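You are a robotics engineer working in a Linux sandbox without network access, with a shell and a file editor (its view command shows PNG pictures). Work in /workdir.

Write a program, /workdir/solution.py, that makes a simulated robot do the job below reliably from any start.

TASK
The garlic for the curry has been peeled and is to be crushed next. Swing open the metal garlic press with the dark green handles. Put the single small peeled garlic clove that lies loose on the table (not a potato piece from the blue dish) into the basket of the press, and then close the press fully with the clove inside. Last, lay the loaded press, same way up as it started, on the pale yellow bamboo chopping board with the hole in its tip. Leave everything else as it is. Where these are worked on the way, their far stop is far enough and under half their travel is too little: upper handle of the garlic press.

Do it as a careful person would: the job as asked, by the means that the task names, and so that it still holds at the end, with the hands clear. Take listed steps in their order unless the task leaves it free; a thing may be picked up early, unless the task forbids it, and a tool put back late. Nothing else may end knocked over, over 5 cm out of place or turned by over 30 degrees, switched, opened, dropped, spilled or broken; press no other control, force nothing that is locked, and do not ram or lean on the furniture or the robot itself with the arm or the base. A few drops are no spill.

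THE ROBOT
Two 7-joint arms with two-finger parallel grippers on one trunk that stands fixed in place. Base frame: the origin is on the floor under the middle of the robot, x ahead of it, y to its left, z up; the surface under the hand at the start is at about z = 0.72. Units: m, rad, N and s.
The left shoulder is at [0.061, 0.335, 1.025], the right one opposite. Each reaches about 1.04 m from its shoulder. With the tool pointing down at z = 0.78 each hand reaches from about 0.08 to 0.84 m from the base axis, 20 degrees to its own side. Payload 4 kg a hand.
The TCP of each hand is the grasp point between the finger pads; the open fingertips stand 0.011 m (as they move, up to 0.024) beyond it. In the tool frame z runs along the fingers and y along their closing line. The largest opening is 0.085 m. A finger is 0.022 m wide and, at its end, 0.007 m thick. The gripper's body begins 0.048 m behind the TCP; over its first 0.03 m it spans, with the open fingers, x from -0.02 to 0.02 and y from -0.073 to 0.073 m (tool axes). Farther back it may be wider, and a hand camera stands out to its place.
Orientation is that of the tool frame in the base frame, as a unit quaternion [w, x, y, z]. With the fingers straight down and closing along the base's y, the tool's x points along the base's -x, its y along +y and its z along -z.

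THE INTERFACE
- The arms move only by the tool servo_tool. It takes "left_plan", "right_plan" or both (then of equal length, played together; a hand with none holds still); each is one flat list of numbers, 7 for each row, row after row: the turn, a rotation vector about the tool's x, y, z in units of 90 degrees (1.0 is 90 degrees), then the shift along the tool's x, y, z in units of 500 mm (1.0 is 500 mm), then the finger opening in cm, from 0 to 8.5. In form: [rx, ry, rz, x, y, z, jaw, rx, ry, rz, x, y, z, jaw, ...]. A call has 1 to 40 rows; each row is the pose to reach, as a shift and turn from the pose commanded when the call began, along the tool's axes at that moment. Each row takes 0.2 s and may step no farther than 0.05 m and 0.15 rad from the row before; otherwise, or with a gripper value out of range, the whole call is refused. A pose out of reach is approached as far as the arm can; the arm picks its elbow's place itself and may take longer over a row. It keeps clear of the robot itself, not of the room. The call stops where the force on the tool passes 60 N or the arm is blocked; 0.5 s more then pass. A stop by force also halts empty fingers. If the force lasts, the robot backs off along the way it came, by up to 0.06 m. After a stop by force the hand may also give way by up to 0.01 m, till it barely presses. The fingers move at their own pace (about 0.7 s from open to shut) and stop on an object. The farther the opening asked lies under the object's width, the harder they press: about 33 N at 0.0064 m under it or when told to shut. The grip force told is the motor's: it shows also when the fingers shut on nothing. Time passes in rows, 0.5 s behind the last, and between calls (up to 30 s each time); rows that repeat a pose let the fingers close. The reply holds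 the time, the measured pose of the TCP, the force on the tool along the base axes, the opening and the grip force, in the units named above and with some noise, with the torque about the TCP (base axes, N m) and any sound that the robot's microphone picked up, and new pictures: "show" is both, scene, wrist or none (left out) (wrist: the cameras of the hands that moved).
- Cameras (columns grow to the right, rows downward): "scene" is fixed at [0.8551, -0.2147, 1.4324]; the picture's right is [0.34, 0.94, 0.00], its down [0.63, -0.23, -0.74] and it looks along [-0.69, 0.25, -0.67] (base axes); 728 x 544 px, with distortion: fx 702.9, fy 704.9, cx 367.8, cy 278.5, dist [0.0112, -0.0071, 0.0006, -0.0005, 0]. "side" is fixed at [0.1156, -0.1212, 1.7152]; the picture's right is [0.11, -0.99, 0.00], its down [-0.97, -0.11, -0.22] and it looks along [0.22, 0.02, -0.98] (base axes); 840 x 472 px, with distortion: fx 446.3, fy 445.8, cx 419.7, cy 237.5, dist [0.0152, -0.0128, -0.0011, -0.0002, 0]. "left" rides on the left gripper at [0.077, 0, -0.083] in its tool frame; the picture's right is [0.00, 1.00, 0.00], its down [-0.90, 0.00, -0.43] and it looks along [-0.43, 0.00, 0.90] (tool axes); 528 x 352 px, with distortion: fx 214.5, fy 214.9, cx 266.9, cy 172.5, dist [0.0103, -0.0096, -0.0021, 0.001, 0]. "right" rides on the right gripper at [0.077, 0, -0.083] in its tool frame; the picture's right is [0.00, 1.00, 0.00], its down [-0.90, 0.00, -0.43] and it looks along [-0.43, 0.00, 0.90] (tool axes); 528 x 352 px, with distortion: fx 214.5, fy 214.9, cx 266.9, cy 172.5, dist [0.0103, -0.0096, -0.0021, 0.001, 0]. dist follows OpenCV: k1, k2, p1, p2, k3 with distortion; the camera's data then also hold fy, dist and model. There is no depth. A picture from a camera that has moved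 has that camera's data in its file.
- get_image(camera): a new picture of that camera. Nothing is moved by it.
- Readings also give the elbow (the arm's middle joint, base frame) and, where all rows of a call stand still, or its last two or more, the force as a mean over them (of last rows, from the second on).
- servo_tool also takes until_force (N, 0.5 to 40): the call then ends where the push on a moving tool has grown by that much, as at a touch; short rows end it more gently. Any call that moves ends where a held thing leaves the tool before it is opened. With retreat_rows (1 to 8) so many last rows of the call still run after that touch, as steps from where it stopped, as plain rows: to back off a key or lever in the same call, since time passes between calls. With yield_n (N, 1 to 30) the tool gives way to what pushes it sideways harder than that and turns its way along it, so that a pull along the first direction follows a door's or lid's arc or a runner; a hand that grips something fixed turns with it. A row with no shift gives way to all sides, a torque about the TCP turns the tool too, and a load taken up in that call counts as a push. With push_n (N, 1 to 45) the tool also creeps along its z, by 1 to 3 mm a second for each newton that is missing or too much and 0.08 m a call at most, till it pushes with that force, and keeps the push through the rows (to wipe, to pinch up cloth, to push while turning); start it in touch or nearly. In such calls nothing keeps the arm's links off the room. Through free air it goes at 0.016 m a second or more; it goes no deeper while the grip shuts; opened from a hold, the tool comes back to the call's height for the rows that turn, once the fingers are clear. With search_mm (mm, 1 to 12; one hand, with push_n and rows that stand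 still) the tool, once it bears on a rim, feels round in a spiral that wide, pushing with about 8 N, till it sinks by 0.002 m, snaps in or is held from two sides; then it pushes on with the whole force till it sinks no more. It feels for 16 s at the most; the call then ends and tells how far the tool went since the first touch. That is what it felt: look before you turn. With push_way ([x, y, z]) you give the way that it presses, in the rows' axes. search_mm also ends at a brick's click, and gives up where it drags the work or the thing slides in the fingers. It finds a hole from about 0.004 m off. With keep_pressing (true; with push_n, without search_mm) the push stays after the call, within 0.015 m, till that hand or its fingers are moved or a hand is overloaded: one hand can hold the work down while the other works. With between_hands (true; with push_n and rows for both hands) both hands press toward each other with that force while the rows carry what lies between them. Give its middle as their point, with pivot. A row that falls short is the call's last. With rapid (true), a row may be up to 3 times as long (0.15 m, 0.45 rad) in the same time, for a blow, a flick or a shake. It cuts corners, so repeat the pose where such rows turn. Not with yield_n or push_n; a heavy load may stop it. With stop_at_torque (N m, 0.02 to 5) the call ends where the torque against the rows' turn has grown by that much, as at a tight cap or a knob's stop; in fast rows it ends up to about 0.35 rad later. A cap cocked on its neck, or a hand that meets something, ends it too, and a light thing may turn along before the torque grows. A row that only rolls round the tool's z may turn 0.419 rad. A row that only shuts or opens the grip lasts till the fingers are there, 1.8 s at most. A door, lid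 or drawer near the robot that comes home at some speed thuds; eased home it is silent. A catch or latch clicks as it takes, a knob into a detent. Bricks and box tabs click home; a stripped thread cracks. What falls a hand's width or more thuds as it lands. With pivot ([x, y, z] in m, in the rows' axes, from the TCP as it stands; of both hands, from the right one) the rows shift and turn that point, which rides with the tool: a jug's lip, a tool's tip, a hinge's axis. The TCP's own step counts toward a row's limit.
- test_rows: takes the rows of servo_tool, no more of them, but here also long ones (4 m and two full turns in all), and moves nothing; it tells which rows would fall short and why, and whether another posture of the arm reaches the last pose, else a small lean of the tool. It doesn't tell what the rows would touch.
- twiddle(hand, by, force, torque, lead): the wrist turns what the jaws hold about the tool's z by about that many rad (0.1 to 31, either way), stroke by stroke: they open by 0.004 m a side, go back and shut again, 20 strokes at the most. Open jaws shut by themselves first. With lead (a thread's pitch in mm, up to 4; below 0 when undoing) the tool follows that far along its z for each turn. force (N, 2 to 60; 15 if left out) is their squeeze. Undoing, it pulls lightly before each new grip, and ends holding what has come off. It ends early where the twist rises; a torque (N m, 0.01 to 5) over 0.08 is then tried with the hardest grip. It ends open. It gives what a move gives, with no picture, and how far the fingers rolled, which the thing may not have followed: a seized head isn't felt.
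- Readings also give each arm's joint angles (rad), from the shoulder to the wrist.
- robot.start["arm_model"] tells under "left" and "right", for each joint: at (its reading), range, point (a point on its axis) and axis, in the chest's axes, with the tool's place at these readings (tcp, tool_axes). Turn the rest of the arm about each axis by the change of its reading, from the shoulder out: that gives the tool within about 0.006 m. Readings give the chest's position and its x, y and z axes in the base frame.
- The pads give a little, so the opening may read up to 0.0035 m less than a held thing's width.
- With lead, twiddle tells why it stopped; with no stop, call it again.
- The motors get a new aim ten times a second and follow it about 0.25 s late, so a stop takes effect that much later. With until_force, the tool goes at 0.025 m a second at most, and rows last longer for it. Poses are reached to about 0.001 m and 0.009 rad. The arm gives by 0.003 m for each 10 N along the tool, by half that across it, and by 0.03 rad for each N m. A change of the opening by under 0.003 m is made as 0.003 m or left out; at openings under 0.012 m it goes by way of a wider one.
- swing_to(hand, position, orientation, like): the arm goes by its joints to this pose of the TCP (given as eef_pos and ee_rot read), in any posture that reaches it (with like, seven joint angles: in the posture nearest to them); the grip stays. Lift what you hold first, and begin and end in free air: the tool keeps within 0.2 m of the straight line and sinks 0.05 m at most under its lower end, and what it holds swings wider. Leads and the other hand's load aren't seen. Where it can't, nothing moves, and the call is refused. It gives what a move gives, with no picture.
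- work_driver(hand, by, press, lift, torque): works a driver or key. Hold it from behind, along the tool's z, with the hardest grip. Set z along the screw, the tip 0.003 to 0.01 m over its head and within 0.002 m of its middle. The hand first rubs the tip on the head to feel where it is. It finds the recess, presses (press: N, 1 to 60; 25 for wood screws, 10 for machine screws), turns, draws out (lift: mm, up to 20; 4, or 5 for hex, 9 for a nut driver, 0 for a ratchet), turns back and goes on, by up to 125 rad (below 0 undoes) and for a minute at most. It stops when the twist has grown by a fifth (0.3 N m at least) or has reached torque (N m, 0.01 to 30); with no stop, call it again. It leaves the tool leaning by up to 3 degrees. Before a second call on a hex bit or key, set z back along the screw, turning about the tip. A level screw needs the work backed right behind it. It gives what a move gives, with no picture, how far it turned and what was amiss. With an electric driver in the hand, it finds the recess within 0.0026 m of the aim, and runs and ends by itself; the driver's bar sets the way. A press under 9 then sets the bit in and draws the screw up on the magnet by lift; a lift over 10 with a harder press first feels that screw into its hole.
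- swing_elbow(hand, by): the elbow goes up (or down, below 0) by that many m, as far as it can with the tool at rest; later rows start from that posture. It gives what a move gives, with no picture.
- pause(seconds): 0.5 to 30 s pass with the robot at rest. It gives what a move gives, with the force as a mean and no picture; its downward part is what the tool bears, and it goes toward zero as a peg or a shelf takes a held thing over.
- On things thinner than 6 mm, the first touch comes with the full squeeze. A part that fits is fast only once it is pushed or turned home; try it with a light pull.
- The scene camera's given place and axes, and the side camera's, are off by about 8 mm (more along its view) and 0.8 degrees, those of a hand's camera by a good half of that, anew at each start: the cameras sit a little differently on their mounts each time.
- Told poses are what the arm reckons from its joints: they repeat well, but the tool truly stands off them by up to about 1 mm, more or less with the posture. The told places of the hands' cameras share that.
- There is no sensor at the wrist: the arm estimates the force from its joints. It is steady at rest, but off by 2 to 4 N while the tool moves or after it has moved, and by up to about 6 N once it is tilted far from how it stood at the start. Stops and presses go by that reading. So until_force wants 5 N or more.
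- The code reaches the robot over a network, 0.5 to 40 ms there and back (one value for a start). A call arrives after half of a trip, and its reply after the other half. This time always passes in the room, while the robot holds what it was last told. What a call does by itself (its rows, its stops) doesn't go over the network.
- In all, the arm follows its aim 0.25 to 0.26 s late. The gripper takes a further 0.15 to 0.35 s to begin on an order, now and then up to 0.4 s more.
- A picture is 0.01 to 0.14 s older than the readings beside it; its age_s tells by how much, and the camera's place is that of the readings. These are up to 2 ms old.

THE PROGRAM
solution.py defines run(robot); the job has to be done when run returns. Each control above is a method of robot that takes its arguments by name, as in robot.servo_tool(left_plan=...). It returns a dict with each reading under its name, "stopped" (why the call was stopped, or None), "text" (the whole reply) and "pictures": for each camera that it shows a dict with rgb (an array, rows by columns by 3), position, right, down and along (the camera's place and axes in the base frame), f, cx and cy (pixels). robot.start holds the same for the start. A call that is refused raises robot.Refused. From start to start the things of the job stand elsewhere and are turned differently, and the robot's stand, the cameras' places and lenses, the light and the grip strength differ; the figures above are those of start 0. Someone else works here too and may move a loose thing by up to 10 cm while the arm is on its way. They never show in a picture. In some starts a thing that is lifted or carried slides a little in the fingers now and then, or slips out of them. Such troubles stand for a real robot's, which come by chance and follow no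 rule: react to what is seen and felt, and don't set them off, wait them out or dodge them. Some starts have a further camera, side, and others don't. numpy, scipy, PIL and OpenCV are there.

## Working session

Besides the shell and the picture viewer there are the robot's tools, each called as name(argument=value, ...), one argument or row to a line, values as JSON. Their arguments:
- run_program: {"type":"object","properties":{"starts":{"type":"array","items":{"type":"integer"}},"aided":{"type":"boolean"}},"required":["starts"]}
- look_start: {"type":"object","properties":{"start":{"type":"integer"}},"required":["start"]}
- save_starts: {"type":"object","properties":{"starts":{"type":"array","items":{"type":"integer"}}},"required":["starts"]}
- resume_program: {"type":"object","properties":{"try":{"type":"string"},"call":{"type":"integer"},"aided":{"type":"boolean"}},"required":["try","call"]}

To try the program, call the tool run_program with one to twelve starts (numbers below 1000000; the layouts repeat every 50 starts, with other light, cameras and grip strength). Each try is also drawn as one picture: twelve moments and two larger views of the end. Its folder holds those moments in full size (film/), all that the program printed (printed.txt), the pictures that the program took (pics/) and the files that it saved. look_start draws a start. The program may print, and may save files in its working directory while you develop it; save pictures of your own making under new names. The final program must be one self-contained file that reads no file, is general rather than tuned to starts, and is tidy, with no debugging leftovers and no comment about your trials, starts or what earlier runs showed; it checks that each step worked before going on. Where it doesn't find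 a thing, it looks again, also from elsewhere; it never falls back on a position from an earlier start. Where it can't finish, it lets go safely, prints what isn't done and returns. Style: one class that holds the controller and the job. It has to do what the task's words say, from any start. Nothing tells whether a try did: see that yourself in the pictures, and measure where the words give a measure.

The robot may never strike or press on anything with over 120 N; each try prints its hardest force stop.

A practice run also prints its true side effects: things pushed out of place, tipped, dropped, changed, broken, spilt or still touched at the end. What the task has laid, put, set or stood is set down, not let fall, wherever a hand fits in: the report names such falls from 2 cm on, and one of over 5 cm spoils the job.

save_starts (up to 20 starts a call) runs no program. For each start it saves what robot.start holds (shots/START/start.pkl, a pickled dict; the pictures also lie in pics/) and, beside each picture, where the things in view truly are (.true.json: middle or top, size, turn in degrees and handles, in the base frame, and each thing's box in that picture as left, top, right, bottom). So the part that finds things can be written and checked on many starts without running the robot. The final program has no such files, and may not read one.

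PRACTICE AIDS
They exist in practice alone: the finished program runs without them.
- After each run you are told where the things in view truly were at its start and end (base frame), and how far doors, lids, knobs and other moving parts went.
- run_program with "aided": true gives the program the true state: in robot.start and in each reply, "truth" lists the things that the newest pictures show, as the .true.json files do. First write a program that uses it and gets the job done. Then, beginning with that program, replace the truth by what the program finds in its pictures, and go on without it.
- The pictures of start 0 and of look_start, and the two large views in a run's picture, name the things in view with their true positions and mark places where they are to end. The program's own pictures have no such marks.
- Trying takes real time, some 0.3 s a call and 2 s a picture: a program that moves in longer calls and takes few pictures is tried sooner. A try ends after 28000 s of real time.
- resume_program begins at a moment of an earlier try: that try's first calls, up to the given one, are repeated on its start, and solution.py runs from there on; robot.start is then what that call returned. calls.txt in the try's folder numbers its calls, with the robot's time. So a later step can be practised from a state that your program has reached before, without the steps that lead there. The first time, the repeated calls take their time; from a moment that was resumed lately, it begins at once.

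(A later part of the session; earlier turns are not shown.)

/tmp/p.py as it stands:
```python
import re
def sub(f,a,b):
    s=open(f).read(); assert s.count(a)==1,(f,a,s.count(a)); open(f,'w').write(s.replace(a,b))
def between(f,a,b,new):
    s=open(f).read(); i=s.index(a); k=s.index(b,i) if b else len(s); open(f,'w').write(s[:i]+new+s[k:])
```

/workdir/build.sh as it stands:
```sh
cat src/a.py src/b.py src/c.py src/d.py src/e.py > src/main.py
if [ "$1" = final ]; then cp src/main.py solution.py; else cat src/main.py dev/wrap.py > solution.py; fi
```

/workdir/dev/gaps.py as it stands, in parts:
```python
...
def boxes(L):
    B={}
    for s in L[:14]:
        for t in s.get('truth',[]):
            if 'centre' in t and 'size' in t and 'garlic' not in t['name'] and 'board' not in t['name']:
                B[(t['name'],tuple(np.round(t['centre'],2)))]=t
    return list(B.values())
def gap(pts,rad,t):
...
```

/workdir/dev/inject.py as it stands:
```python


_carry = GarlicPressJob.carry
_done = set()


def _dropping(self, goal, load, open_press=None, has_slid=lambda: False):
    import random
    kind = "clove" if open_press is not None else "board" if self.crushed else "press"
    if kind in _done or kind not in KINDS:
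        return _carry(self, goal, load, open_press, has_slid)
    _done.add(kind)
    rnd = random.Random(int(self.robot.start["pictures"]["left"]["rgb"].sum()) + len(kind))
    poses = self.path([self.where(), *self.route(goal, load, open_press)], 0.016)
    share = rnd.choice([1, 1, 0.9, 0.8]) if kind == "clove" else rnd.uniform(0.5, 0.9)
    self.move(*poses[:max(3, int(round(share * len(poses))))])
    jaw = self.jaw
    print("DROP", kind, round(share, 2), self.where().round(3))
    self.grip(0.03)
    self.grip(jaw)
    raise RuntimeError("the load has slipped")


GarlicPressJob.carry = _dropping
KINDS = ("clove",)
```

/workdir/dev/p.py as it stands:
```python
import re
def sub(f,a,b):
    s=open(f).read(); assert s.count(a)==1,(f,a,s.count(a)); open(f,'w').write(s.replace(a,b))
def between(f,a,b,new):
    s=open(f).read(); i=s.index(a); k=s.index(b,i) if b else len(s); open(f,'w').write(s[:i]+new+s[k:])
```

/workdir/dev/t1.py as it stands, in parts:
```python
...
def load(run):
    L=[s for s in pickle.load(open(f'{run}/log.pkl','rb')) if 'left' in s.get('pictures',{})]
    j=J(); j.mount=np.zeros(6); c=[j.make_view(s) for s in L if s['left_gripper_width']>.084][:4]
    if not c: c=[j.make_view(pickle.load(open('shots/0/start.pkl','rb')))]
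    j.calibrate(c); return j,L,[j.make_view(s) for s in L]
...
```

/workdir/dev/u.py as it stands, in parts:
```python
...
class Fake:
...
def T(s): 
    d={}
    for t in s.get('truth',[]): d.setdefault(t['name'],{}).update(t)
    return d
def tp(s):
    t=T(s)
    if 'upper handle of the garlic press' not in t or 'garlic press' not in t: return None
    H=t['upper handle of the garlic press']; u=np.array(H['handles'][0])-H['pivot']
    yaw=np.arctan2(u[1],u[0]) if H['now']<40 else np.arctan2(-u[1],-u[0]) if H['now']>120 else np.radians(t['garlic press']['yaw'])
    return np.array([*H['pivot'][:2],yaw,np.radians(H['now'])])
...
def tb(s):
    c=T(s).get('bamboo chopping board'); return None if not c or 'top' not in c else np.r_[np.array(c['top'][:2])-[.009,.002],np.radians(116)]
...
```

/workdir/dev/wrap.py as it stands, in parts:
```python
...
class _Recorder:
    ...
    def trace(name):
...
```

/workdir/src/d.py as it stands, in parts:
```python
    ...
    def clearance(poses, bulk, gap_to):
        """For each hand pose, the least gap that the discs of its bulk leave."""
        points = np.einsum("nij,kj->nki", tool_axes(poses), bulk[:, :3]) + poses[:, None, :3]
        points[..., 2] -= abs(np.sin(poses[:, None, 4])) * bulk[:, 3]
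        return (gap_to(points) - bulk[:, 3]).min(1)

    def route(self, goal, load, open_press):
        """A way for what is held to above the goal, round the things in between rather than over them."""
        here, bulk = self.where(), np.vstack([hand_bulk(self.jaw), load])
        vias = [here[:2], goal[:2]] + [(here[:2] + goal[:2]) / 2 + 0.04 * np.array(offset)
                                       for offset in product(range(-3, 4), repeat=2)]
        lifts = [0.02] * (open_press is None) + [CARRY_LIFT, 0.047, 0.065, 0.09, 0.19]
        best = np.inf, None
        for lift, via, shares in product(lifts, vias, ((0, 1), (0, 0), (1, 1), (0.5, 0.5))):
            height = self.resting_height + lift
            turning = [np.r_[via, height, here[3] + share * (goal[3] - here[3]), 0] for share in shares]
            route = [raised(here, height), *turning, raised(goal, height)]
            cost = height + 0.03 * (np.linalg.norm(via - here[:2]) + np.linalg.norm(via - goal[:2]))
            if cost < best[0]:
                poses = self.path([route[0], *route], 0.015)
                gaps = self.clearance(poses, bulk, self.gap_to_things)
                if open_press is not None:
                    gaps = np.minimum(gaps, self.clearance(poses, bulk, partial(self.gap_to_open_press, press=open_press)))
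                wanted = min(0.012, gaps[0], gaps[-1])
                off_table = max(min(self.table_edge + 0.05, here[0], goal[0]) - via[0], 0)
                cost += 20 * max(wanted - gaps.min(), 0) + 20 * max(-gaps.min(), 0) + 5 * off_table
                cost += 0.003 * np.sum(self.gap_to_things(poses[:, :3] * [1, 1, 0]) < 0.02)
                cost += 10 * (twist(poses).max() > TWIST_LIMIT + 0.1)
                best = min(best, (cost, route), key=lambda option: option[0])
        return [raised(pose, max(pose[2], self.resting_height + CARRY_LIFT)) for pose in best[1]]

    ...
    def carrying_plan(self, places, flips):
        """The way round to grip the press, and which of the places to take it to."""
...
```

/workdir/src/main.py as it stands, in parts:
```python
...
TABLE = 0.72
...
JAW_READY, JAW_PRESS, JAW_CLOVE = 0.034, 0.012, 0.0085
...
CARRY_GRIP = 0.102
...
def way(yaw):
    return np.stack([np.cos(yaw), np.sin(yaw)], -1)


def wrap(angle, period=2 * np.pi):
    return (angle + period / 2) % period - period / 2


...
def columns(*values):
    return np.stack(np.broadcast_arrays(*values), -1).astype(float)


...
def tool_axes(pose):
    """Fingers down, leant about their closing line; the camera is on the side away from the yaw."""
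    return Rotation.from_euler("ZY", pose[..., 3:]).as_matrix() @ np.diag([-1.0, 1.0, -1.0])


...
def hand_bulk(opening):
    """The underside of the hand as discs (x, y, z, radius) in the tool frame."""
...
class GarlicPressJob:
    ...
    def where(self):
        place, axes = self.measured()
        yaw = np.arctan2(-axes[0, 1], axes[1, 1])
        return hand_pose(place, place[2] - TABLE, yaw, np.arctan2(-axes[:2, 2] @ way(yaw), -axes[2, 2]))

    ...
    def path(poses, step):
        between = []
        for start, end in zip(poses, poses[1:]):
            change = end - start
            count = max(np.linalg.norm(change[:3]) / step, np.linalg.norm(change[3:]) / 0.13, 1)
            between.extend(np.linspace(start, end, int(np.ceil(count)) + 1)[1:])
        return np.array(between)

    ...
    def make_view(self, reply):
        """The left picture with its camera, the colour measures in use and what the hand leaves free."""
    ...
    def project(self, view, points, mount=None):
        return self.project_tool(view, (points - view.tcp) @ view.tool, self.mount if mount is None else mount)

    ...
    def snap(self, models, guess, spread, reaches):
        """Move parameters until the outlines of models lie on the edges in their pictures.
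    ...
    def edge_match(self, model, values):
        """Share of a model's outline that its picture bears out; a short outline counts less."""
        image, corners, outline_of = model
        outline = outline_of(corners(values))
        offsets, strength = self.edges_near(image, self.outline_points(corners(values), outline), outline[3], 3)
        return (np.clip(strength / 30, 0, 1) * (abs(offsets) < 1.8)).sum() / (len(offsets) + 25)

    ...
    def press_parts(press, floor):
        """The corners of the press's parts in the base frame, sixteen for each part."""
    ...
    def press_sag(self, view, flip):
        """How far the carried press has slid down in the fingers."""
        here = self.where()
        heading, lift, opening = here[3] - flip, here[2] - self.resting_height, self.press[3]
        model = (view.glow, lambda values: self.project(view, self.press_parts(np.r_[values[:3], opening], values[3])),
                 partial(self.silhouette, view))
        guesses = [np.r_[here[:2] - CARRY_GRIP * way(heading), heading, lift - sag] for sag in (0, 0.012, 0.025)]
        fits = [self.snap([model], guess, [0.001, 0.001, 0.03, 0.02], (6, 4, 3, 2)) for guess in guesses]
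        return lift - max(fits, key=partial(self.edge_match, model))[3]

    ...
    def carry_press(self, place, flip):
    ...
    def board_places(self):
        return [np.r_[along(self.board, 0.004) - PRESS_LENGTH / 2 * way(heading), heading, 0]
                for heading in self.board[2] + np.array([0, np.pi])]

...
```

```bash
cd /workdir && cat > dev/routes.py <<'EOF'
# routes.py runs... : replan every press carry offline; least true gap (mm), lift, length
import sys
runs=sys.argv[1:]; sys.argv=sys.argv[:1]
exec(open('dev/gaps.py').read())
out=[]
for run in runs:
    D=pickle.load(open(run+'/log.pkl','rb')); L=D['log']; B=boxes(L); line=[]
    tr=[l.split() for l in open(run+'/trace.txt')]
    place=None
    for l in tr:
        if l[2]=='work_place' and l[4]!='None': place=np.array(eval(''.join(l[4:8])))
        if l[2]=='grasp' and L[int(l[0])]['left_eef_pos'][2]<.76 and L[int(l[0])]['left_gripper_width']>.02:
            n=int(l[0]); s=L[n]; j=GarlicPressJob(Fake(s)); j.room=D['room']; j.table_edge=D['margin']; j.board=next(tb(q) for q in L if tb(q) is not None)
            j.press=next(tp(k) for k in L[n::-1] if tp(k) is not None); j.press[3]*=j.press[3]>.05; j.jaw=JAW_PRESS; here=j.where(); j.resting_height=here[2]
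            flip=np.pi*(abs(wrap(here[3]-j.press[2]))>1.5)
            goal=j.carrying_plan(j.board_places(),[flip])[1] if s['where']=='lay_on_board' else place
            got={}
            def carry(goal,load,open_press=None,has_slid=None): got['p']=j.path([here,*j.route(goal,load,None)],.006)
            j.carry=carry; t0=time.time(); j.carry_press(goal,flip); P=got['p']; dt=time.time()-t0
            ls=np.linspace(.005,.17,12); bulk=np.vstack([hand_bulk(.023),columns((CARRY_GRIP-ls)*np.cos(flip),0,.027,np.where(ls<.06,.016,.011))])
            P=P[P[:,2]>here[2]+.035]
            pts=np.einsum('nij,kj->nki',tool_axes(P),bulk[:,:3])+P[:,None,:3]+[0,0,TABLE]
            g=min((gap(pts,bulk[:,3],t).min(),t['name'].split()[-1]) for t in B)
            out.append((g[0]*1e3,(P[:,2].max()-here[2])*1e3,np.linalg.norm(np.diff(P[:,:2],axis=0),axis=1).sum()*1e3,dt,P[:,0].min()-j.table_edge,run[5:],s['where'][:4],g[1]))
A=np.array([o[:5] for o in out]); np.set_printoptions(precision=2)
print(len(A),'gap',np.percentile(A[:,0],[0,5,20,50]),'lift',np.percentile(A[:,1],[50,90,100]),'len',np.percentile(A[:,2],[50,100]),'cpu',A[:,3].max(),'edge',A[:,4].min())
print([(round(o[0]),*o[5:]) for o in sorted(out)[:8]])
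EOF
python3 dev/routes.py runs/035_* runs/04[01]_*; python3 - <<'EOF'
exec(open('dev/p.py').read())
sub('src/d.py','''                gaps = self.clearance(poses, bulk, self.gap_to_things)
''','''                gaps = self.clearance(poses, bulk, self.gap_to_things)
                cost += 0.06 * np.clip(0.035 - gaps, 0, None).sum()
''')
EOF
bash build.sh; python3 dev/routes.py runs/035_* runs/04[01]_*
```

```text
67 gap [-0.42  7.63 16.81 28.93] lift [40. 40. 40.] len [149.35 315.26] cpu 0.18491387367248535 edge 0.01789999999999997
[(0, '041_start115', 'lay_', 'skin'), (3, '041_start60', 'lay_', 'skin'), (7, '040_start22', 'lay_', 'onion'), (7, '040_start35', 'lay_', 'skin'), (8, '041_start72', 'lay_', 'skin'), (8, '040_start80', 'lay_', 'onion'), (10, '040_start114', 'lay_', 'skin'), (12, '035_start24', 'lay_', 'skin')]
67 gap [15.37 19.81 27.37 30.94] lift [40. 40. 40.] len [151.49 316.02] cpu 0.30849671363830566 edge 0.01789999999999997
[(15, '041_start68', 'lay_', 'skin'), (17, '040_start34', 'lay_', 'onion'), (19, '040_start114', 'lay_', 'skin'), (20, '041_start115', 'lay_', 'skin'), (20, '041_start115', 'open', 'dish'), (20, '041_start72', 'lay_', 'skin'), (21, '035_start20', 'open', 'dish'), (23, '041_start60', 'lay_', 'skin')]
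```

```bash
cd /workdir && cat > /tmp/e2.py <<'EOF'
exec(open('dev/u.py').read())
for run,hi in (('041_start83',75),('040_start33',35),('041_start68',62)):
    L=pickle.load(open(f'runs/{run}/log.pkl','rb'))['log']; print(run)
    for l in open(f'runs/{run}/trace.txt'):
        w=l.split(); n=int(w[0])
        if n>hi: break
        if w[2]=='press_sag':
            P=T(L[n]).get('garlic press',{}); print('  ',n,'sag',round(float(w[4])*1e3,1),'true',round((L[n]['left_eef_pos'][2]-.747-(P['centre'][2]-.738))*1e3,1),'tilt',P.get('tilt'),'w',L[n]['left_gripper_width'])
        elif run.endswith('68') and 'press' in w[2] and w[3]=='->': print('  ',n,w[2],' '.join(w[4:8])[:40],None if tp(L[n]) is None else tp(L[n]).round(3).tolist())
EOF
python3 /tmp/e2.py
```

```text
041_start83
   38 sag 17.5 true 0.5 tilt 1 w 0.0228
   56 sag 17.2 true 0.5 tilt 1 w 0.0228
   74 sag -0.6 true 0.9 tilt 0 w 0.0228
040_start33
   27 sag -2.2 true 0.0 tilt 0 w 0.0232
   29 sag 17.5 true -0.4 tilt 0 w 0.0232
041_start68
   13 see_press [0.3253, -0.1116, 0.9204, 0.0] [0.326, -0.112, 0.925, -0.0]
   16 see_press [0.327, -0.1132, 0.9356, 0.0] [0.326, -0.112, 0.925, -0.0]
   19 follow_press [0.3261, -0.1106, 0.9195, 0.0] [0.326, -0.112, 0.925, -0.0]
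   21 follow_press [0.3263, -0.1106, 0.9187, 0.0] [0.326, -0.112, 0.925, -0.0]
   24 follow_press [0.327, -0.1111, 0.9256, 0.0] [0.326, -0.112, 0.925, -0.0]
   27 sag -0.4 true 0.7 tilt 0 w 0.0231
   29 sag -1.3 true 0.4 tilt 0 w 0.0231
   31 sag -1.1 true 0.6 tilt 0 w 0.0231
   33 sag -0.9 true 1.1 tilt 0 w 0.0231
   35 sag -0.9 true 1.2 tilt 0 w 0.0231
   37 sag -0.8 true 0.3 tilt 0 w 0.0231
   44 see_press [0.4432, 0.0916, -1.9311, 0.0] [0.441, 0.092, -1.914, -0.0]
   47 follow_press [0.4416, 0.0923, 4.3652, 0.0] [0.441, 0.092, -1.914, -0.0]
   50 follow_press [0.4413, 0.0926, 4.3678, 0.0] [0.441, 0.092, -1.914, -0.0]
   58 see_press [0.4424, 0.0945, 4.3563, 2.1817] [0.441, 0.094, -1.928, 2.182]
   61 follow_press None w 0.0341 F [0.41, 0.061, -2.805, 2.182]
```

```bash
cd /workdir && cat > /tmp/e3.py <<'EOF'
exec(open('dev/u.py').read())
R=[]
for run in sorted(glob.glob('runs/03[3-5]_*')+glob.glob('runs/04*')):
    D=pickle.load(open(f'{run}/log.pkl','rb')); L=D['log']
    for l in open(f'{run}/trace.txt'):
        w=l.split(); n=int(w[0])
        if w[2]=='grasp': g=n
        if w[2]=='press_sag':
            s=L[n]; P=T(s).get('garlic press')
            if not P or tp(s) is None: continue
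            j=GarlicPressJob(Fake(s)); j.mount=D['mount']; j.press=tp(s); j.press[3]*=j.press[3]>.05
            here=j.where(); rest=L[g]['left_eef_pos'][2]-TABLE; flip=np.pi*(abs(wrap(here[3]-j.press[2]))>1.5)
            true=here[2]-rest-(P['centre'][2]-.738); view=j.make_view(s)
            heading, lift, opening = here[3]-flip, here[2]-rest, j.press[3]
            model=(view.glow, lambda values: j.project(view, j.press_parts(np.r_[values[:3], opening], values[3])), partial(j.silhouette, view))
            guesses=[np.r_[here[:2]-CARRY_GRIP*way(heading),heading,lift-sag] for sag in (0,.012,.025)]
            fits=[j.snap([model],q,[.001,.001,.03,.02],(6,4,3,2)) for q in guesses]
            R.append((run[5:],n,flip>0,true*1e3,P['tilt'],[(round((lift-f[3])*1e3,1),round(j.edge_match(model,f),2)) for f in fits]))
print(len(R))
for r in R:
    best=max(r[5],key=lambda f:f[1]); 
    others=[f[1] for f in r[5] if f[0]>8]
    if r[3]>2.5 or best[0]>6 or (others and max(others)>r[5][0][1]-.05): print(r[:3],round(r[3],1),r[4],[(float(a),float(b)) for a,b in r[5]])
print(np.percentile([r[5][0][1] for r in R],[0,2,10,50]))
EOF
python3 /tmp/e3.py
```

```text
455
('033_start8', 156, np.True_) 5.2 2 [(2.0, 0.6700000166893005), (2.1, 0.6700000166893005), (9.8, 0.41999998688697815)]
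('033_start8', 158, np.True_) 4.9 2 [(2.2, 0.6800000071525574), (2.2, 0.6800000071525574), (2.2, 0.6800000071525574)]
('034_start36', 29, np.True_) 3.0 1 [(0.3, 0.6600000262260437), (0.3, 0.6600000262260437), (12.1, 0.3799999952316284)]
('034_start36', 31, np.True_) 3.1 1 [(0.5, 0.6600000262260437), (0.5, 0.6600000262260437), (14.2, 0.4699999988079071)]
('034_start4', 133, np.True_) 2.9 1 [(0.7, 0.6899999976158142), (0.7, 0.6899999976158142), (28.7, 0.20999999344348907)]
('034_start6', 129, np.True_) 4.8 1 [(1.2, 0.7099999785423279), (1.2, 0.7099999785423279), (11.0, 0.1899999976158142)]
('034_start6', 131, np.True_) 4.2 1 [(1.2, 0.7099999785423279), (1.2, 0.7099999785423279), (5.9, 0.36000001430511475)]
('034_start6', 133, np.True_) 4.2 1 [(1.4, 0.7099999785423279), (1.4, 0.7099999785423279), (5.0, 0.44999998807907104)]
('035_start22', 132, np.True_) 6.3 2 [(1.8, 0.6899999976158142), (1.8, 0.6899999976158142), (14.2, 0.20999999344348907)]
('035_start22', 134, np.True_) 5.9 2 [(1.9, 0.6899999976158142), (1.9, 0.6899999976158142), (31.1, 0.25)]
('035_start22', 136, np.True_) 5.9 2 [(1.9, 0.699999988079071), (1.9, 0.699999988079071), (30.2, 0.23999999463558197)]
('035_start24', 33, np.True_) 3.1 1 [(1.1, 0.6499999761581421), (1.1, 0.6499999761581421), (7.7, 0.4000000059604645)]
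('040_start114', 27, np.True_) 5.3 2 [(1.7, 0.699999988079071), (1.7, 0.699999988079071), (7.5, 0.4399999976158142)]
('040_start114', 29, np.True_) 5.5 2 [(2.2, 0.6600000262260437), (2.2, 0.6600000262260437), (7.6, 0.44999998807907104)]
('040_start114', 31, np.True_) 5.3 2 [(1.9, 0.6899999976158142), (1.9, 0.699999988079071), (7.6, 0.44999998807907104)]
('040_start137', 133, np.True_) 3.8 1 [(1.0, 0.6600000262260437), (1.1, 0.6600000262260437), (29.6, 0.20000000298023224)]
('040_start137', 135, np.True_) 3.2 2 [(0.6, 0.6200000047683716), (0.7, 0.699999988079071), (31.3, 0.20000000298023224)]
('040_start137', 137, np.True_) 3.0 1 [(0.9, 0.6600000262260437), (0.9, 0.6600000262260437), (22.3, 0.20999999344348907)]
('040_start137', 139, np.True_) 3.2 2 [(0.5, 0.699999988079071), (0.5, 0.699999988079071), (30.0, 0.20000000298023224)]
('040_start137', 141, np.True_) 4.0 1 [(1.0, 0.6700000166893005), (1.0, 0.6700000166893005), (31.0, 0.23000000417232513)]
('040_start137', 143, np.True_) 3.5 2 [(1.1, 0.6700000166893005), (1.1, 0.6700000166893005), (29.6, 0.1899999976158142)]
('040_start22', 31, np.True_) 2.6 1 [(1.0, 0.7300000190734863), (1.0, 0.7300000190734863), (26.2, 0.20999999344348907)]
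('040_start22', 33, np.True_) 3.0 1 [(0.7, 0.7599999904632568), (0.7, 0.7599999904632568), (14.5, 0.23000000417232513)]
('040_start22', 128, np.True_) 7.8 3 [(3.1, 0.6899999976158142), (3.1, 0.6899999976158142), (3.1, 0.6899999976158142)]
('040_start22', 130, np.True_) 8.0 3 [(3.1, 0.6899999976158142), (3.1, 0.6899999976158142), (10.1, 0.4300000071525574)]
('040_start22', 132, np.True_) 7.3 3 [(3.2, 0.6700000166893005), (3.2, 0.6700000166893005), (10.2, 0.4399999976158142)]
('040_start22', 134, np.True_) 7.9 3 [(3.1, 0.6899999976158142), (3.1, 0.6899999976158142), (6.9, 0.4399999976158142)]
('040_start22', 136, np.True_) 7.7 3 [(3.2, 0.699999988079071), (3.2, 0.699999988079071), (3.2, 0.699999988079071)]
('040_start29', 148, np.True_) 4.0 1 [(1.7, 0.6499999761581421), (1.7, 0.6499999761581421), (11.5, 0.3799999952316284)]
('040_start29', 150, np.True_) 4.3 1 [(2.0, 0.6399999856948853), (2.0, 0.6399999856948853), (11.2, 0.4000000059604645)]
('040_start29', 152, np.True_) 4.3 1 [(2.5, 0.6399999856948853), (2.5, 0.6399999856948853), (11.2, 0.38999998569488525)]
('040_start33', 29, np.False_) -0.3 0 [(-0.5, 0.5), (17.5, 0.5199999809265137), (17.5, 0.5199999809265137)]
('040_start33', 168, np.True_) 5.3 2 [(1.3, 0.6600000262260437), (1.3, 0.6600000262260437), (7.6, 0.41999998688697815)]
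('040_start33', 170, np.True_) 4.8 2 [(1.7, 0.6700000166893005), (1.7, 0.6700000166893005), (10.7, 0.41999998688697815)]
('040_start33', 172, np.True_) 4.8 2 [(1.9, 0.6700000166893005), (1.9, 0.6700000166893005), (11.4, 0.4300000071525574)]
('040_start38', 134, np.True_) 5.8 2 [(1.4, 0.6600000262260437), (1.4, 0.6600000262260437), (13.4, 0.4399999976158142)]
('040_start38', 136, np.True_) 5.4 2 [(1.4, 0.6499999761581421), (1.4, 0.6499999761581421), (7.7, 0.4099999964237213)]
('040_start38', 138, np.True_) 5.7 2 [(1.3, 0.6899999976158142), (1.3, 0.6899999976158142), (7.7, 0.4099999964237213)]
('040_start38', 140, np.True_) 5.8 2 [(1.5, 0.6899999976158142), (1.5, 0.6899999976158142), (7.8, 0.41999998688697815)]
('040_start38', 142, np.True_) 5.3 2 [(1.5, 0.699999988079071), (1.5, 0.699999988079071), (7.9, 0.4099999964237213)]
('040_start80', 29, np.True_) 7.5 3 [(4.3, 0.6100000143051147), (4.3, 0.6100000143051147), (4.3, 0.6100000143051147)]
('040_start80', 31, np.True_) 8.0 3 [(4.2, 0.6100000143051147), (4.2, 0.6100000143051147), (4.2, 0.6100000143051147)]
('040_start80', 33, np.True_) 8.4 3 [(3.8, 0.6100000143051147), (3.8, 0.6100000143051147), (14.4, 0.3799999952316284)]
('041_start83', 38, np.False_) 0.5 1 [(-0.5, 0.6000000238418579), (17.5, 0.6399999856948853), (17.6, 0.6200000047683716)]
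('041_start83', 56, np.False_) 0.3 1 [(-0.5, 0.5899999737739563), (17.2, 0.6399999856948853), (17.4, 0.6299999952316284)]
('041_start83', 74, np.False_) 0.5 0 [(-0.6, 0.6000000238418579), (16.8, 0.5699999928474426), (16.9, 0.5899999737739563)]
[0.5 0.6 0.6 0.7]
```

```bash
cd /workdir && python3 - <<'EOF'
exec(open('dev/p.py').read())
sub('src/c.py','''        return lift - max(fits, key=partial(self.edge_match, model))[3]''','''        return lift - max(fits, key=lambda fit: self.edge_match(model, fit) - 8 * abs(lift - fit[3]))[3]''')
s=open('dev/inject.py').read()
s=s.replace('KINDS = ("clove",)','''KINDS = ("press", "board")
_pick = GarlicPressJob.pick_up_press


def _shifting(self, places):
    import random
    flip = _pick(self, places)
    if "board" in _done and "shift" not in _done:
        _done.add("shift")
        offset = random.Random(int(self.robot.start["pictures"]["left"]["rgb"].sum())).choice([(0.02, 0.08, 0.3), (-0.04, -0.07, -0.3), (0.07, 0.04, 0.2)])
        print("SHIFT", offset)
        self.board = self.board + offset
    return flip


GarlicPressJob.pick_up_press = _shifting''')
open('dev/inject.py','w').write(s)
EOF
bash build.sh && cat src/main.py dev/inject.py dev/wrap.py > solution.py
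```

```text
(no output)
```

run_program(
  starts=[51,55,65,71,74,117],
  aided=true,
)

```text
start 51: the program ran to its end; ended at 363 s after 230 calls; force stops 0; side effects: none; picture: runs/042_start51/film.png
truly, at the start (base frame, m): upper handle of the garlic press middle [0.423, -0.023, 0.752], turned to -0.0 degrees (shut 0.0, open 125.0); peeled garlic clove middle [0.326, 0.072, 0.725], turned 35.0 degrees; basket of the garlic press top [0.484, 0.007, 0.726], turned -153.0 degrees; garlic press middle [0.432, -0.019, 0.738], turned -153.0 degrees; bamboo chopping board top [0.528, 0.239, 0.73], turned 90.0 degrees; small black dish middle [0.52, -0.135, 0.73], turned 90.0 degrees; piece of potato middle [0.583, -0.245, 0.735], turned -87.0 degrees; dial middle [0.69, -0.135, 0.768], turned to 0.0 degrees (shut 0.0, open 355.0); block of curry roux middle [0.412, -0.159, 0.733], turned 90.0 degrees; piece of carrot middle [0.449, -0.254, 0.737], turned -25.0 degrees; block of curry roux middle [0.412, -0.121, 0.733], turned 90.0 degrees; piece of carrot middle [0.413, -0.245, 0.738], turned 109.0 degrees; blue dish middle [0.595, -0.275, 0.743], turned 90.0 degrees; piece of potato middle [0.566, -0.287, 0.734], turned -41.0 degrees; block of curry roux middle [0.379, -0.159, 0.733], turned 90.0 degrees; piece of carrot middle [0.453, -0.291, 0.738], turned 112.0 degrees
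truly, at the end (base frame, m): upper handle of the garlic press middle [0.524, 0.239, 0.762], turned to -0.0 degrees (shut 0.0, open 125.0); peeled garlic clove middle [-12.53, 79.247, -99.995], turned 51.0 degrees; basket of the garlic press top [0.495, 0.3, 0.737], turned -64.0 degrees; garlic press middle [0.52, 0.248, 0.749], turned -64.0 degrees; bamboo chopping board top [0.528, 0.239, 0.73], turned 90.0 degrees; bamboo chopping board middle [0.518, 0.249, 0.725], turned 116.0 degrees; rice cooker lid middle [0.475, -0.51, 0.901], turned to -0.0 degrees (shut 0.0, open 92.0); peeled onion middle [0.36, 0.256, 0.749], turned 130.0 degrees; carrot peeling middle [0.597, 0.111, 0.743], turned 91.0 degrees; carrot peeling middle [0.59, 0.102, 0.746], turned 94.0 degrees; onion skin middle [0.596, 0.082, 0.744], turned 90.0 degrees; curry plate middle [0.755, 0.335, 0.742], turned 90.0 degrees; onion skin middle [0.58, 0.063, 0.751], turned 86.0 degrees; outer onion layer middle [0.627, 0.093, 0.751], turned 90.0 degrees; onion skin middle [0.645, 0.097, 0.737], turned 90.0 degrees; folded paper box middle [0.614, 0.05, 0.74], turned 79.0 degrees
truly, parts that move: upper handle of the garlic press turns from 0 (shut) to 125 (open) degrees: -0 at the start, -0 to 125 on the way, -0 at the end; dial turns from 0 (shut) to 355 (open) degrees: 0 at the start, 0 to 0 on the way, 0 at the end; rice cooker lid turns from 0 (shut) to 92 (open) degrees: -0 at the start, -0 to -0 on the way, -0 at the end; rice cooker OFF key slides from 0 (shut) to 2 (open) mm: -0 at the start, -0 to -0 on the way, -0 at the end
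DROP press 0.55 [0.424 0.032 0.068 0.58  0.001]
While opening the press: the load has slipped.
While laying the press on the board: the press is not where it was.
DROP board 0.55 [ 0.482  0.122  0.068  1.677 -0.   ]
While laying the press on the board: the load has slipped.
SHIFT (0.07, 0.04, 0.2)
While laying the press on the board: the board is not where it was.
The loaded press lies shut on the board.
calls 231 t 363.0 cpu 13

start 55: the program ran to its end; ended at 332 s after 211 calls; force stops 0; side effects: none; picture: runs/042_start55/film.png
truly, at the start (base frame, m): upper handle of the garlic press middle [0.443, 0.025, 0.752], turned to -0.0 degrees (shut 0.0, open 125.0); peeled garlic clove middle [0.296, -0.04, 0.725], turned -51.0 degrees; basket of the garlic press top [0.375, 0.015, 0.726], turned 8.0 degrees; garlic press middle [0.432, 0.023, 0.738], turned 8.0 degrees; bamboo chopping board top [0.528, 0.239, 0.73], turned 90.0 degrees; small black dish middle [0.52, -0.135, 0.73], turned 90.0 degrees; dial middle [0.69, -0.135, 0.768], turned to 0.0 degrees (shut 0.0, open 355.0); piece of potato middle [0.583, -0.245, 0.735], turned -87.0 degrees; block of curry roux middle [0.412, -0.159, 0.733], turned 90.0 degrees; block of curry roux middle [0.412, -0.121, 0.733], turned 90.0 degrees; piece of carrot middle [0.449, -0.254, 0.737], turned -25.0 degrees; blue dish middle [0.595, -0.275, 0.743], turned 90.0 degrees; piece of carrot middle [0.413, -0.245, 0.738], turned 109.0 degrees; roux tray middle [0.395, -0.14, 0.73], turned 90.0 degrees; block of curry roux middle [0.379, -0.159, 0.733], turned 90.0 degrees; block of curry roux middle [0.379, -0.121, 0.733], turned 90.0 degrees
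truly, at the end (base frame, m): upper handle of the garlic press middle [0.526, 0.238, 0.763], turned to -0.0 degrees (shut 0.0, open 125.0); peeled garlic clove middle [-12.531, 79.244, -99.994], turned -79.0 degrees; basket of the garlic press top [0.496, 0.299, 0.736], turned -64.0 degrees; garlic press middle [0.522, 0.248, 0.749], turned -64.0 degrees; bamboo chopping board top [0.529, 0.239, 0.73], turned 90.0 degrees; bamboo chopping board middle [0.519, 0.25, 0.725], turned 116.0 degrees; rice cooker lid middle [0.475, -0.51, 0.901], turned to -0.0 degrees (shut 0.0, open 92.0); peeled onion middle [0.36, 0.256, 0.749], turned 130.0 degrees; carrot peeling middle [0.597, 0.111, 0.743], turned 91.0 degrees; carrot peeling middle [0.59, 0.102, 0.746], turned 94.0 degrees; onion skin middle [0.596, 0.082, 0.744], turned 90.0 degrees; curry plate middle [0.755, 0.335, 0.742], turned 90.0 degrees; onion skin middle [0.58, 0.063, 0.751], turned 86.0 degrees; outer onion layer middle [0.627, 0.093, 0.751], turned 90.0 degrees; onion skin middle [0.645, 0.097, 0.737], turned 90.0 degrees; folded paper box middle [0.614, 0.05, 0.74], turned 79.0 degrees
truly, parts that move: upper handle of the garlic press turns from 0 (shut) to 125 (open) degrees: -0 at the start, -0 to 125 on the way, -0 at the end; dial turns from 0 (shut) to 355 (open) degrees: 0 at the start, 0 to 0 on the way, 0 at the end; rice cooker lid turns from 0 (shut) to 92 (open) degrees: -0 at the start, -0 to -0 on the way, -0 at the end; rice cooker WARM key slides from 0 (shut) to 2 (open) mm: -0 at the start, -0 to -0 on the way, -0 at the end; rice cooker OFF key slides from 0 (shut) to 2 (open) mm: -0 at the start, -0 to -0 on the way, -0 at the end; rice cooker MENU key slides from 0 (shut) to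 2 (open) mm: -0 at the start, -0 to -0 on the way, -0 at the end
DROP press 0.67 [ 4.220e-01  1.900e-02  6.700e-02  2.048e+00 -2.000e-03]
While opening the press: the load has slipped.
DROP board 0.67 [0.481 0.138 0.068 1.599 0.   ]
While laying the press on the board: the load has slipped.
SHIFT (0.07, 0.04, 0.2)
While laying the press on the board: the board is not where it was.
The loaded press lies shut on the board.
calls 212 t 332.2 cpu 11

start 65: the program ran to its end; ended at 349 s after 217 calls; force stops 0; side effects: none; picture: runs/042_start65/film.png
truly, at the start (base frame, m): upper handle of the garlic press middle [0.46, -0.108, 0.752], turned to -0.0 degrees (shut 0.0, open 125.0); peeled garlic clove middle [0.386, -0.08, 0.725], turned 41.0 degrees; basket of the garlic press top [0.46, -0.04, 0.726], turned -90.0 degrees; garlic press middle [0.46, -0.098, 0.738], turned -90.0 degrees; bamboo chopping board top [0.528, 0.189, 0.73], turned 90.0 degrees; rice cooker lid middle [0.475, -0.56, 0.901], turned to -0.0 degrees (shut 0.0, open 92.0); bamboo chopping board middle [0.518, 0.199, 0.725], turned 116.0 degrees; piece of carrot middle [0.449, -0.304, 0.737], turned -25.0 degrees; piece of carrot middle [0.413, -0.295, 0.738], turned 109.0 degrees; piece of carrot middle [0.453, -0.341, 0.738], turned 112.0 degrees; white dish middle [0.425, -0.325, 0.74], turned 90.0 degrees; piece of carrot middle [0.418, -0.356, 0.737], turned 53.0 degrees; piece of carrot middle [0.393, -0.328, 0.736], turned 90.0 degrees; peeled onion middle [0.36, 0.206, 0.749], turned 130.0 degrees; rice cooker COOK key middle [0.634, -0.489, 0.86], slid to -0.0 (shut 0.0, open 0.002); carrot peeling middle [0.597, 0.061, 0.743], turned 91.0 degrees
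truly, at the end (base frame, m): upper handle of the garlic press middle [0.528, 0.182, 0.763], turned to -0.0 degrees (shut 0.0, open 125.0); peeled garlic clove middle [-12.53, 79.197, -99.995], turned 72.0 degrees; basket of the garlic press top [0.496, 0.243, 0.736], turned -62.0 degrees; garlic press middle [0.523, 0.191, 0.749], turned -62.0 degrees; bamboo chopping board top [0.528, 0.189, 0.73], turned 90.0 degrees; bamboo chopping board middle [0.518, 0.199, 0.725], turned 116.0 degrees; rice cooker lid middle [0.475, -0.56, 0.901], turned to -0.0 degrees (shut 0.0, open 92.0); peeled onion middle [0.36, 0.206, 0.749], turned 130.0 degrees; carrot peeling middle [0.599, 0.061, 0.742], turned 93.0 degrees; carrot peeling middle [0.592, 0.053, 0.746], turned 92.0 degrees; onion skin middle [0.602, 0.033, 0.744], turned 102.0 degrees; curry plate middle [0.755, 0.285, 0.742], turned 90.0 degrees; onion skin middle [0.646, 0.046, 0.737], turned 90.0 degrees; onion skin middle [0.586, 0.012, 0.749], turned 78.0 degrees; outer onion layer middle [0.629, 0.042, 0.751], turned 96.0 degrees; folded paper box middle [0.615, 0.0, 0.74], turned 79.0 degrees
truly, parts that move: upper handle of the garlic press turns from 0 (shut) to 125 (open) degrees: -0 at the start, -0 to 125 on the way, -0 at the end; rice cooker lid turns from 0 (shut) to 92 (open) degrees: -0 at the start, -0 to -0 on the way, -0 at the end; rice cooker COOK key slides from 0 (shut) to 2 (open) mm: -0 at the start, -0 to -0 on the way, -0 at the end; rice cooker OFF key slides from 0 (shut) to 2 (open) mm: -0 at the start, -0 to -0 on the way, -0 at the end
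DROP press 0.56 [ 0.421 -0.012  0.068  1.564  0.   ]
While opening the press: the load has slipped.
While opening the press: the press is not where it was.
DROP board 0.56 [0.459 0.084 0.068 1.368 0.004]
While laying the press on the board: the load has slipped.
SHIFT (-0.04, -0.07, -0.3)
While laying the press on the board: the board is not where it was.
The loaded press lies shut on the board.
calls 218 t 349.2 cpu 12

start 71: the program ran to its end; ended at 349 s after 216 calls; force stops 0; side effects: none; picture: runs/042_start71/film.png
truly, at the start (base frame, m): upper handle of the garlic press middle [0.386, -0.082, 0.752], turned to -0.0 degrees (shut 0.0, open 125.0); peeled garlic clove middle [0.307, -0.166, 0.725], turned 27.0 degrees; basket of the garlic press top [0.32, -0.099, 0.726], turned 15.0 degrees; garlic press middle [0.376, -0.084, 0.738], turned 15.0 degrees; bamboo chopping board top [0.528, 0.189, 0.73], turned 90.0 degrees; piece of carrot middle [0.449, -0.304, 0.737], turned -25.0 degrees; piece of carrot middle [0.413, -0.295, 0.738], turned 109.0 degrees; piece of carrot middle [0.453, -0.341, 0.738], turned 112.0 degrees; white dish middle [0.425, -0.325, 0.74], turned 90.0 degrees; piece of carrot middle [0.418, -0.356, 0.737], turned 53.0 degrees; piece of carrot middle [0.393, -0.328, 0.736], turned 90.0 degrees; rice cooker lid middle [0.475, -0.56, 0.901], turned to -0.0 degrees (shut 0.0, open 92.0); block of curry roux middle [0.412, -0.209, 0.733], turned 90.0 degrees; rice cooker COOK key middle [0.634, -0.489, 0.86], slid to -0.0 (shut 0.0, open 0.002); block of curry roux middle [0.379, -0.209, 0.733], turned 90.0 degrees; piece of potato middle [0.566, -0.337, 0.734], turned -41.0 degrees
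truly, at the end (base frame, m): upper handle of the garlic press middle [0.528, 0.182, 0.763], turned to -0.0 degrees (shut 0.0, open 125.0); peeled garlic clove middle [-12.53, 79.197, -99.995], turned 62.0 degrees; basket of the garlic press top [0.497, 0.243, 0.736], turned -63.0 degrees; garlic press middle [0.523, 0.191, 0.749], turned -63.0 degrees; bamboo chopping board top [0.528, 0.189, 0.73], turned 90.0 degrees; bamboo chopping board middle [0.518, 0.199, 0.725], turned 116.0 degrees; rice cooker lid middle [0.475, -0.56, 0.901], turned to -0.0 degrees (shut 0.0, open 92.0); peeled onion middle [0.36, 0.206, 0.749], turned 130.0 degrees; carrot peeling middle [0.597, 0.061, 0.743], turned 91.0 degrees; carrot peeling middle [0.59, 0.052, 0.746], turned 94.0 degrees; onion skin middle [0.596, 0.032, 0.744], turned 90.0 degrees; curry plate middle [0.755, 0.285, 0.742], turned 90.0 degrees; onion skin middle [0.58, 0.013, 0.751], turned 86.0 degrees; outer onion layer middle [0.627, 0.043, 0.751], turned 90.0 degrees; onion skin middle [0.645, 0.047, 0.737], turned 90.0 degrees; folded paper box middle [0.614, 0.0, 0.74], turned 79.0 degrees
truly, parts that move: upper handle of the garlic press turns from 0 (shut) to 125 (open) degrees: -0 at the start, -0 to 125 on the way, -0 at the end; rice cooker lid turns from 0 (shut) to 92 (open) degrees: -0 at the start, -0 to -0 on the way, -0 at the end; rice cooker COOK key slides from 0 (shut) to 2 (open) mm: -0 at the start, -0 to -0 on the way, -0 at the end; rice cooker OFF key slides from 0 (shut) to 2 (open) mm: -0 at the start, -0 to -0 on the way, -0 at the end
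DROP press 0.61 [ 3.930e-01 -3.200e-02  6.800e-02  2.295e+00  2.000e-03]
While opening the press: the load has slipped.
While laying the press on the board: the press is not where it was.
DROP board 0.61 [ 0.447  0.073  0.067  1.475 -0.002]
While laying the press on the board: the load has slipped.
SHIFT (0.07, 0.04, 0.2)
While laying the press on the board: the load has slipped.
The loaded press lies shut on the board.
calls 217 t 349.3 cpu 13

start 74: the program ran to its end; ended at 332 s after 205 calls; force stops 0; side effects: none; picture: runs/042_start74/film.png
truly, at the start (base frame, m): upper handle of the garlic press middle [0.344, -0.022, 0.752], turned to -0.0 degrees (shut 0.0, open 125.0); peeled garlic clove middle [0.344, 0.144, 0.725], turned 87.0 degrees; basket of the garlic press top [0.406, 0.007, 0.726], turned -155.0 degrees; garlic press middle [0.353, -0.017, 0.738], turned -155.0 degrees; bamboo chopping board top [0.529, 0.239, 0.73], turned 90.0 degrees; peeled onion middle [0.36, 0.256, 0.749], turned 130.0 degrees; bamboo chopping board middle [0.519, 0.249, 0.725], turned 116.0 degrees; block of curry roux middle [0.411, -0.121, 0.733], turned 90.0 degrees; block of curry roux middle [0.378, -0.121, 0.733], turned 90.0 degrees; block of curry roux middle [0.411, -0.159, 0.733], turned 90.0 degrees; block of curry roux middle [0.378, -0.159, 0.733], turned 90.0 degrees; small black dish middle [0.52, -0.135, 0.73], turned 90.0 degrees; roux tray middle [0.395, -0.14, 0.73], turned 90.0 degrees; carrot peeling middle [0.597, 0.111, 0.743], turned 91.0 degrees; carrot peeling middle [0.59, 0.102, 0.746], turned 94.0 degrees; onion skin middle [0.58, 0.062, 0.751], turned 86.0 degrees
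truly, at the end (base frame, m): upper handle of the garlic press middle [0.525, 0.236, 0.763], turned to -0.0 degrees (shut 0.0, open 125.0); peeled garlic clove middle [-12.499, 79.252, -99.995], turned 63.0 degrees; basket of the garlic press top [0.495, 0.297, 0.736], turned -64.0 degrees; garlic press middle [0.521, 0.245, 0.749], turned -64.0 degrees; bamboo chopping board top [0.529, 0.239, 0.73], turned 90.0 degrees; bamboo chopping board middle [0.519, 0.249, 0.725], turned 116.0 degrees; rice cooker lid middle [0.475, -0.51, 0.901], turned to -0.0 degrees (shut 0.0, open 92.0); peeled onion middle [0.36, 0.256, 0.749], turned 130.0 degrees; carrot peeling middle [0.597, 0.111, 0.743], turned 91.0 degrees; carrot peeling middle [0.59, 0.102, 0.746], turned 94.0 degrees; onion skin middle [0.596, 0.082, 0.744], turned 90.0 degrees; curry plate middle [0.755, 0.335, 0.742], turned 90.0 degrees; onion skin middle [0.58, 0.062, 0.751], turned 86.0 degrees; outer onion layer middle [0.627, 0.093, 0.751], turned 90.0 degrees; onion skin middle [0.645, 0.096, 0.737], turned 90.0 degrees; folded paper box middle [0.614, 0.05, 0.74], turned 79.0 degrees
truly, parts that move: upper handle of the garlic press turns from 0 (shut) to 125 (open) degrees: -0 at the start, -0 to 125 on the way, -0 at the end; rice cooker lid turns from 0 (shut) to 92 (open) degrees: -0 at the start, -0 to -0 on the way, -0 at the end; rice cooker OFF key slides from 0 (shut) to 2 (open) mm: -0 at the start, -0 to -0 on the way, -0 at the end; rice cooker COOK key slides from 0 (shut) to 2 (open) mm: -0 at the start, -0 to -0 on the way, -0 at the end
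DROP press 0.87 [0.377 0.077 0.068 1.018 0.003]
While opening the press: the load has slipped.
DROP board 0.87 [0.501 0.196 0.067 1.817 0.004]
While laying the press on the board: the load has slipped.
SHIFT (-0.04, -0.07, -0.3)
While laying the press on the board: the board is not where it was.
The loaded press lies shut on the board.
calls 206 t 332.4 cpu 12

start 117: the program ran to its end; ended at 354 s after 215 calls; force stops 0; side effects: none; picture: runs/042_start117/film.png
truly, at the start (base frame, m): upper handle of the garlic press middle [0.371, 0.016, 0.752], turned to -0.0 degrees (shut 0.0, open 125.0); peeled garlic clove middle [0.496, 0.081, 0.725], turned -14.0 degrees; basket of the garlic press top [0.438, 0.03, 0.726], turned -168.0 degrees; garlic press middle [0.381, 0.018, 0.738], turned -168.0 degrees; bamboo chopping board top [0.528, 0.239, 0.73], turned 90.0 degrees; peeled onion middle [0.36, 0.256, 0.749], turned 130.0 degrees; bamboo chopping board middle [0.518, 0.249, 0.725], turned 116.0 degrees; carrot peeling middle [0.597, 0.111, 0.743], turned 91.0 degrees; carrot peeling middle [0.59, 0.102, 0.746], turned 94.0 degrees; onion skin middle [0.58, 0.063, 0.751], turned 86.0 degrees; onion skin middle [0.596, 0.082, 0.744], turned 90.0 degrees; block of curry roux middle [0.412, -0.121, 0.733], turned 90.0 degrees; outer onion layer middle [0.627, 0.093, 0.751], turned 90.0 degrees; block of curry roux middle [0.379, -0.121, 0.733], turned 90.0 degrees; block of curry roux middle [0.412, -0.159, 0.733], turned 90.0 degrees; onion skin middle [0.645, 0.097, 0.737], turned 90.0 degrees
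truly, at the end (base frame, m): upper handle of the garlic press middle [0.522, 0.24, 0.762], turned to -0.0 degrees (shut 0.0, open 125.0); peeled garlic clove middle [-12.53, 79.247, -99.995], turned 74.0 degrees; basket of the garlic press top [0.493, 0.302, 0.737], turned -64.0 degrees; garlic press middle [0.518, 0.25, 0.749], turned -64.0 degrees; bamboo chopping board top [0.528, 0.239, 0.73], turned 90.0 degrees; bamboo chopping board middle [0.518, 0.249, 0.725], turned 116.0 degrees; rice cooker lid middle [0.475, -0.51, 0.901], turned to -0.0 degrees (shut 0.0, open 92.0); peeled onion middle [0.36, 0.256, 0.749], turned 130.0 degrees; carrot peeling middle [0.597, 0.111, 0.743], turned 91.0 degrees; carrot peeling middle [0.59, 0.102, 0.746], turned 94.0 degrees; onion skin middle [0.596, 0.082, 0.744], turned 90.0 degrees; curry plate middle [0.755, 0.335, 0.742], turned 90.0 degrees; onion skin middle [0.58, 0.063, 0.751], turned 86.0 degrees; outer onion layer middle [0.627, 0.093, 0.751], turned 90.0 degrees; onion skin middle [0.645, 0.097, 0.737], turned 90.0 degrees; folded paper box middle [0.614, 0.05, 0.74], turned 79.0 degrees
truly, parts that move: upper handle of the garlic press turns from 0 (shut) to 125 (open) degrees: -0 at the start, -0 to 125 on the way, -0 at the end; rice cooker lid turns from 0 (shut) to 92 (open) degrees: -0 at the start, -0 to -0 on the way, -0 at the end
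DROP press 0.63 [ 0.372  0.032  0.067  0.679 -0.001]
While opening the press: the load has slipped.
DROP board 0.63 [0.459 0.153 0.067 1.568 0.004]
While laying the press on the board: the load has slipped.
SHIFT (0.02, 0.08, 0.3)
While laying the press on the board: the board is not where it was.
The loaded press lies shut on the board.
calls 216 t 354.0 cpu 12
```

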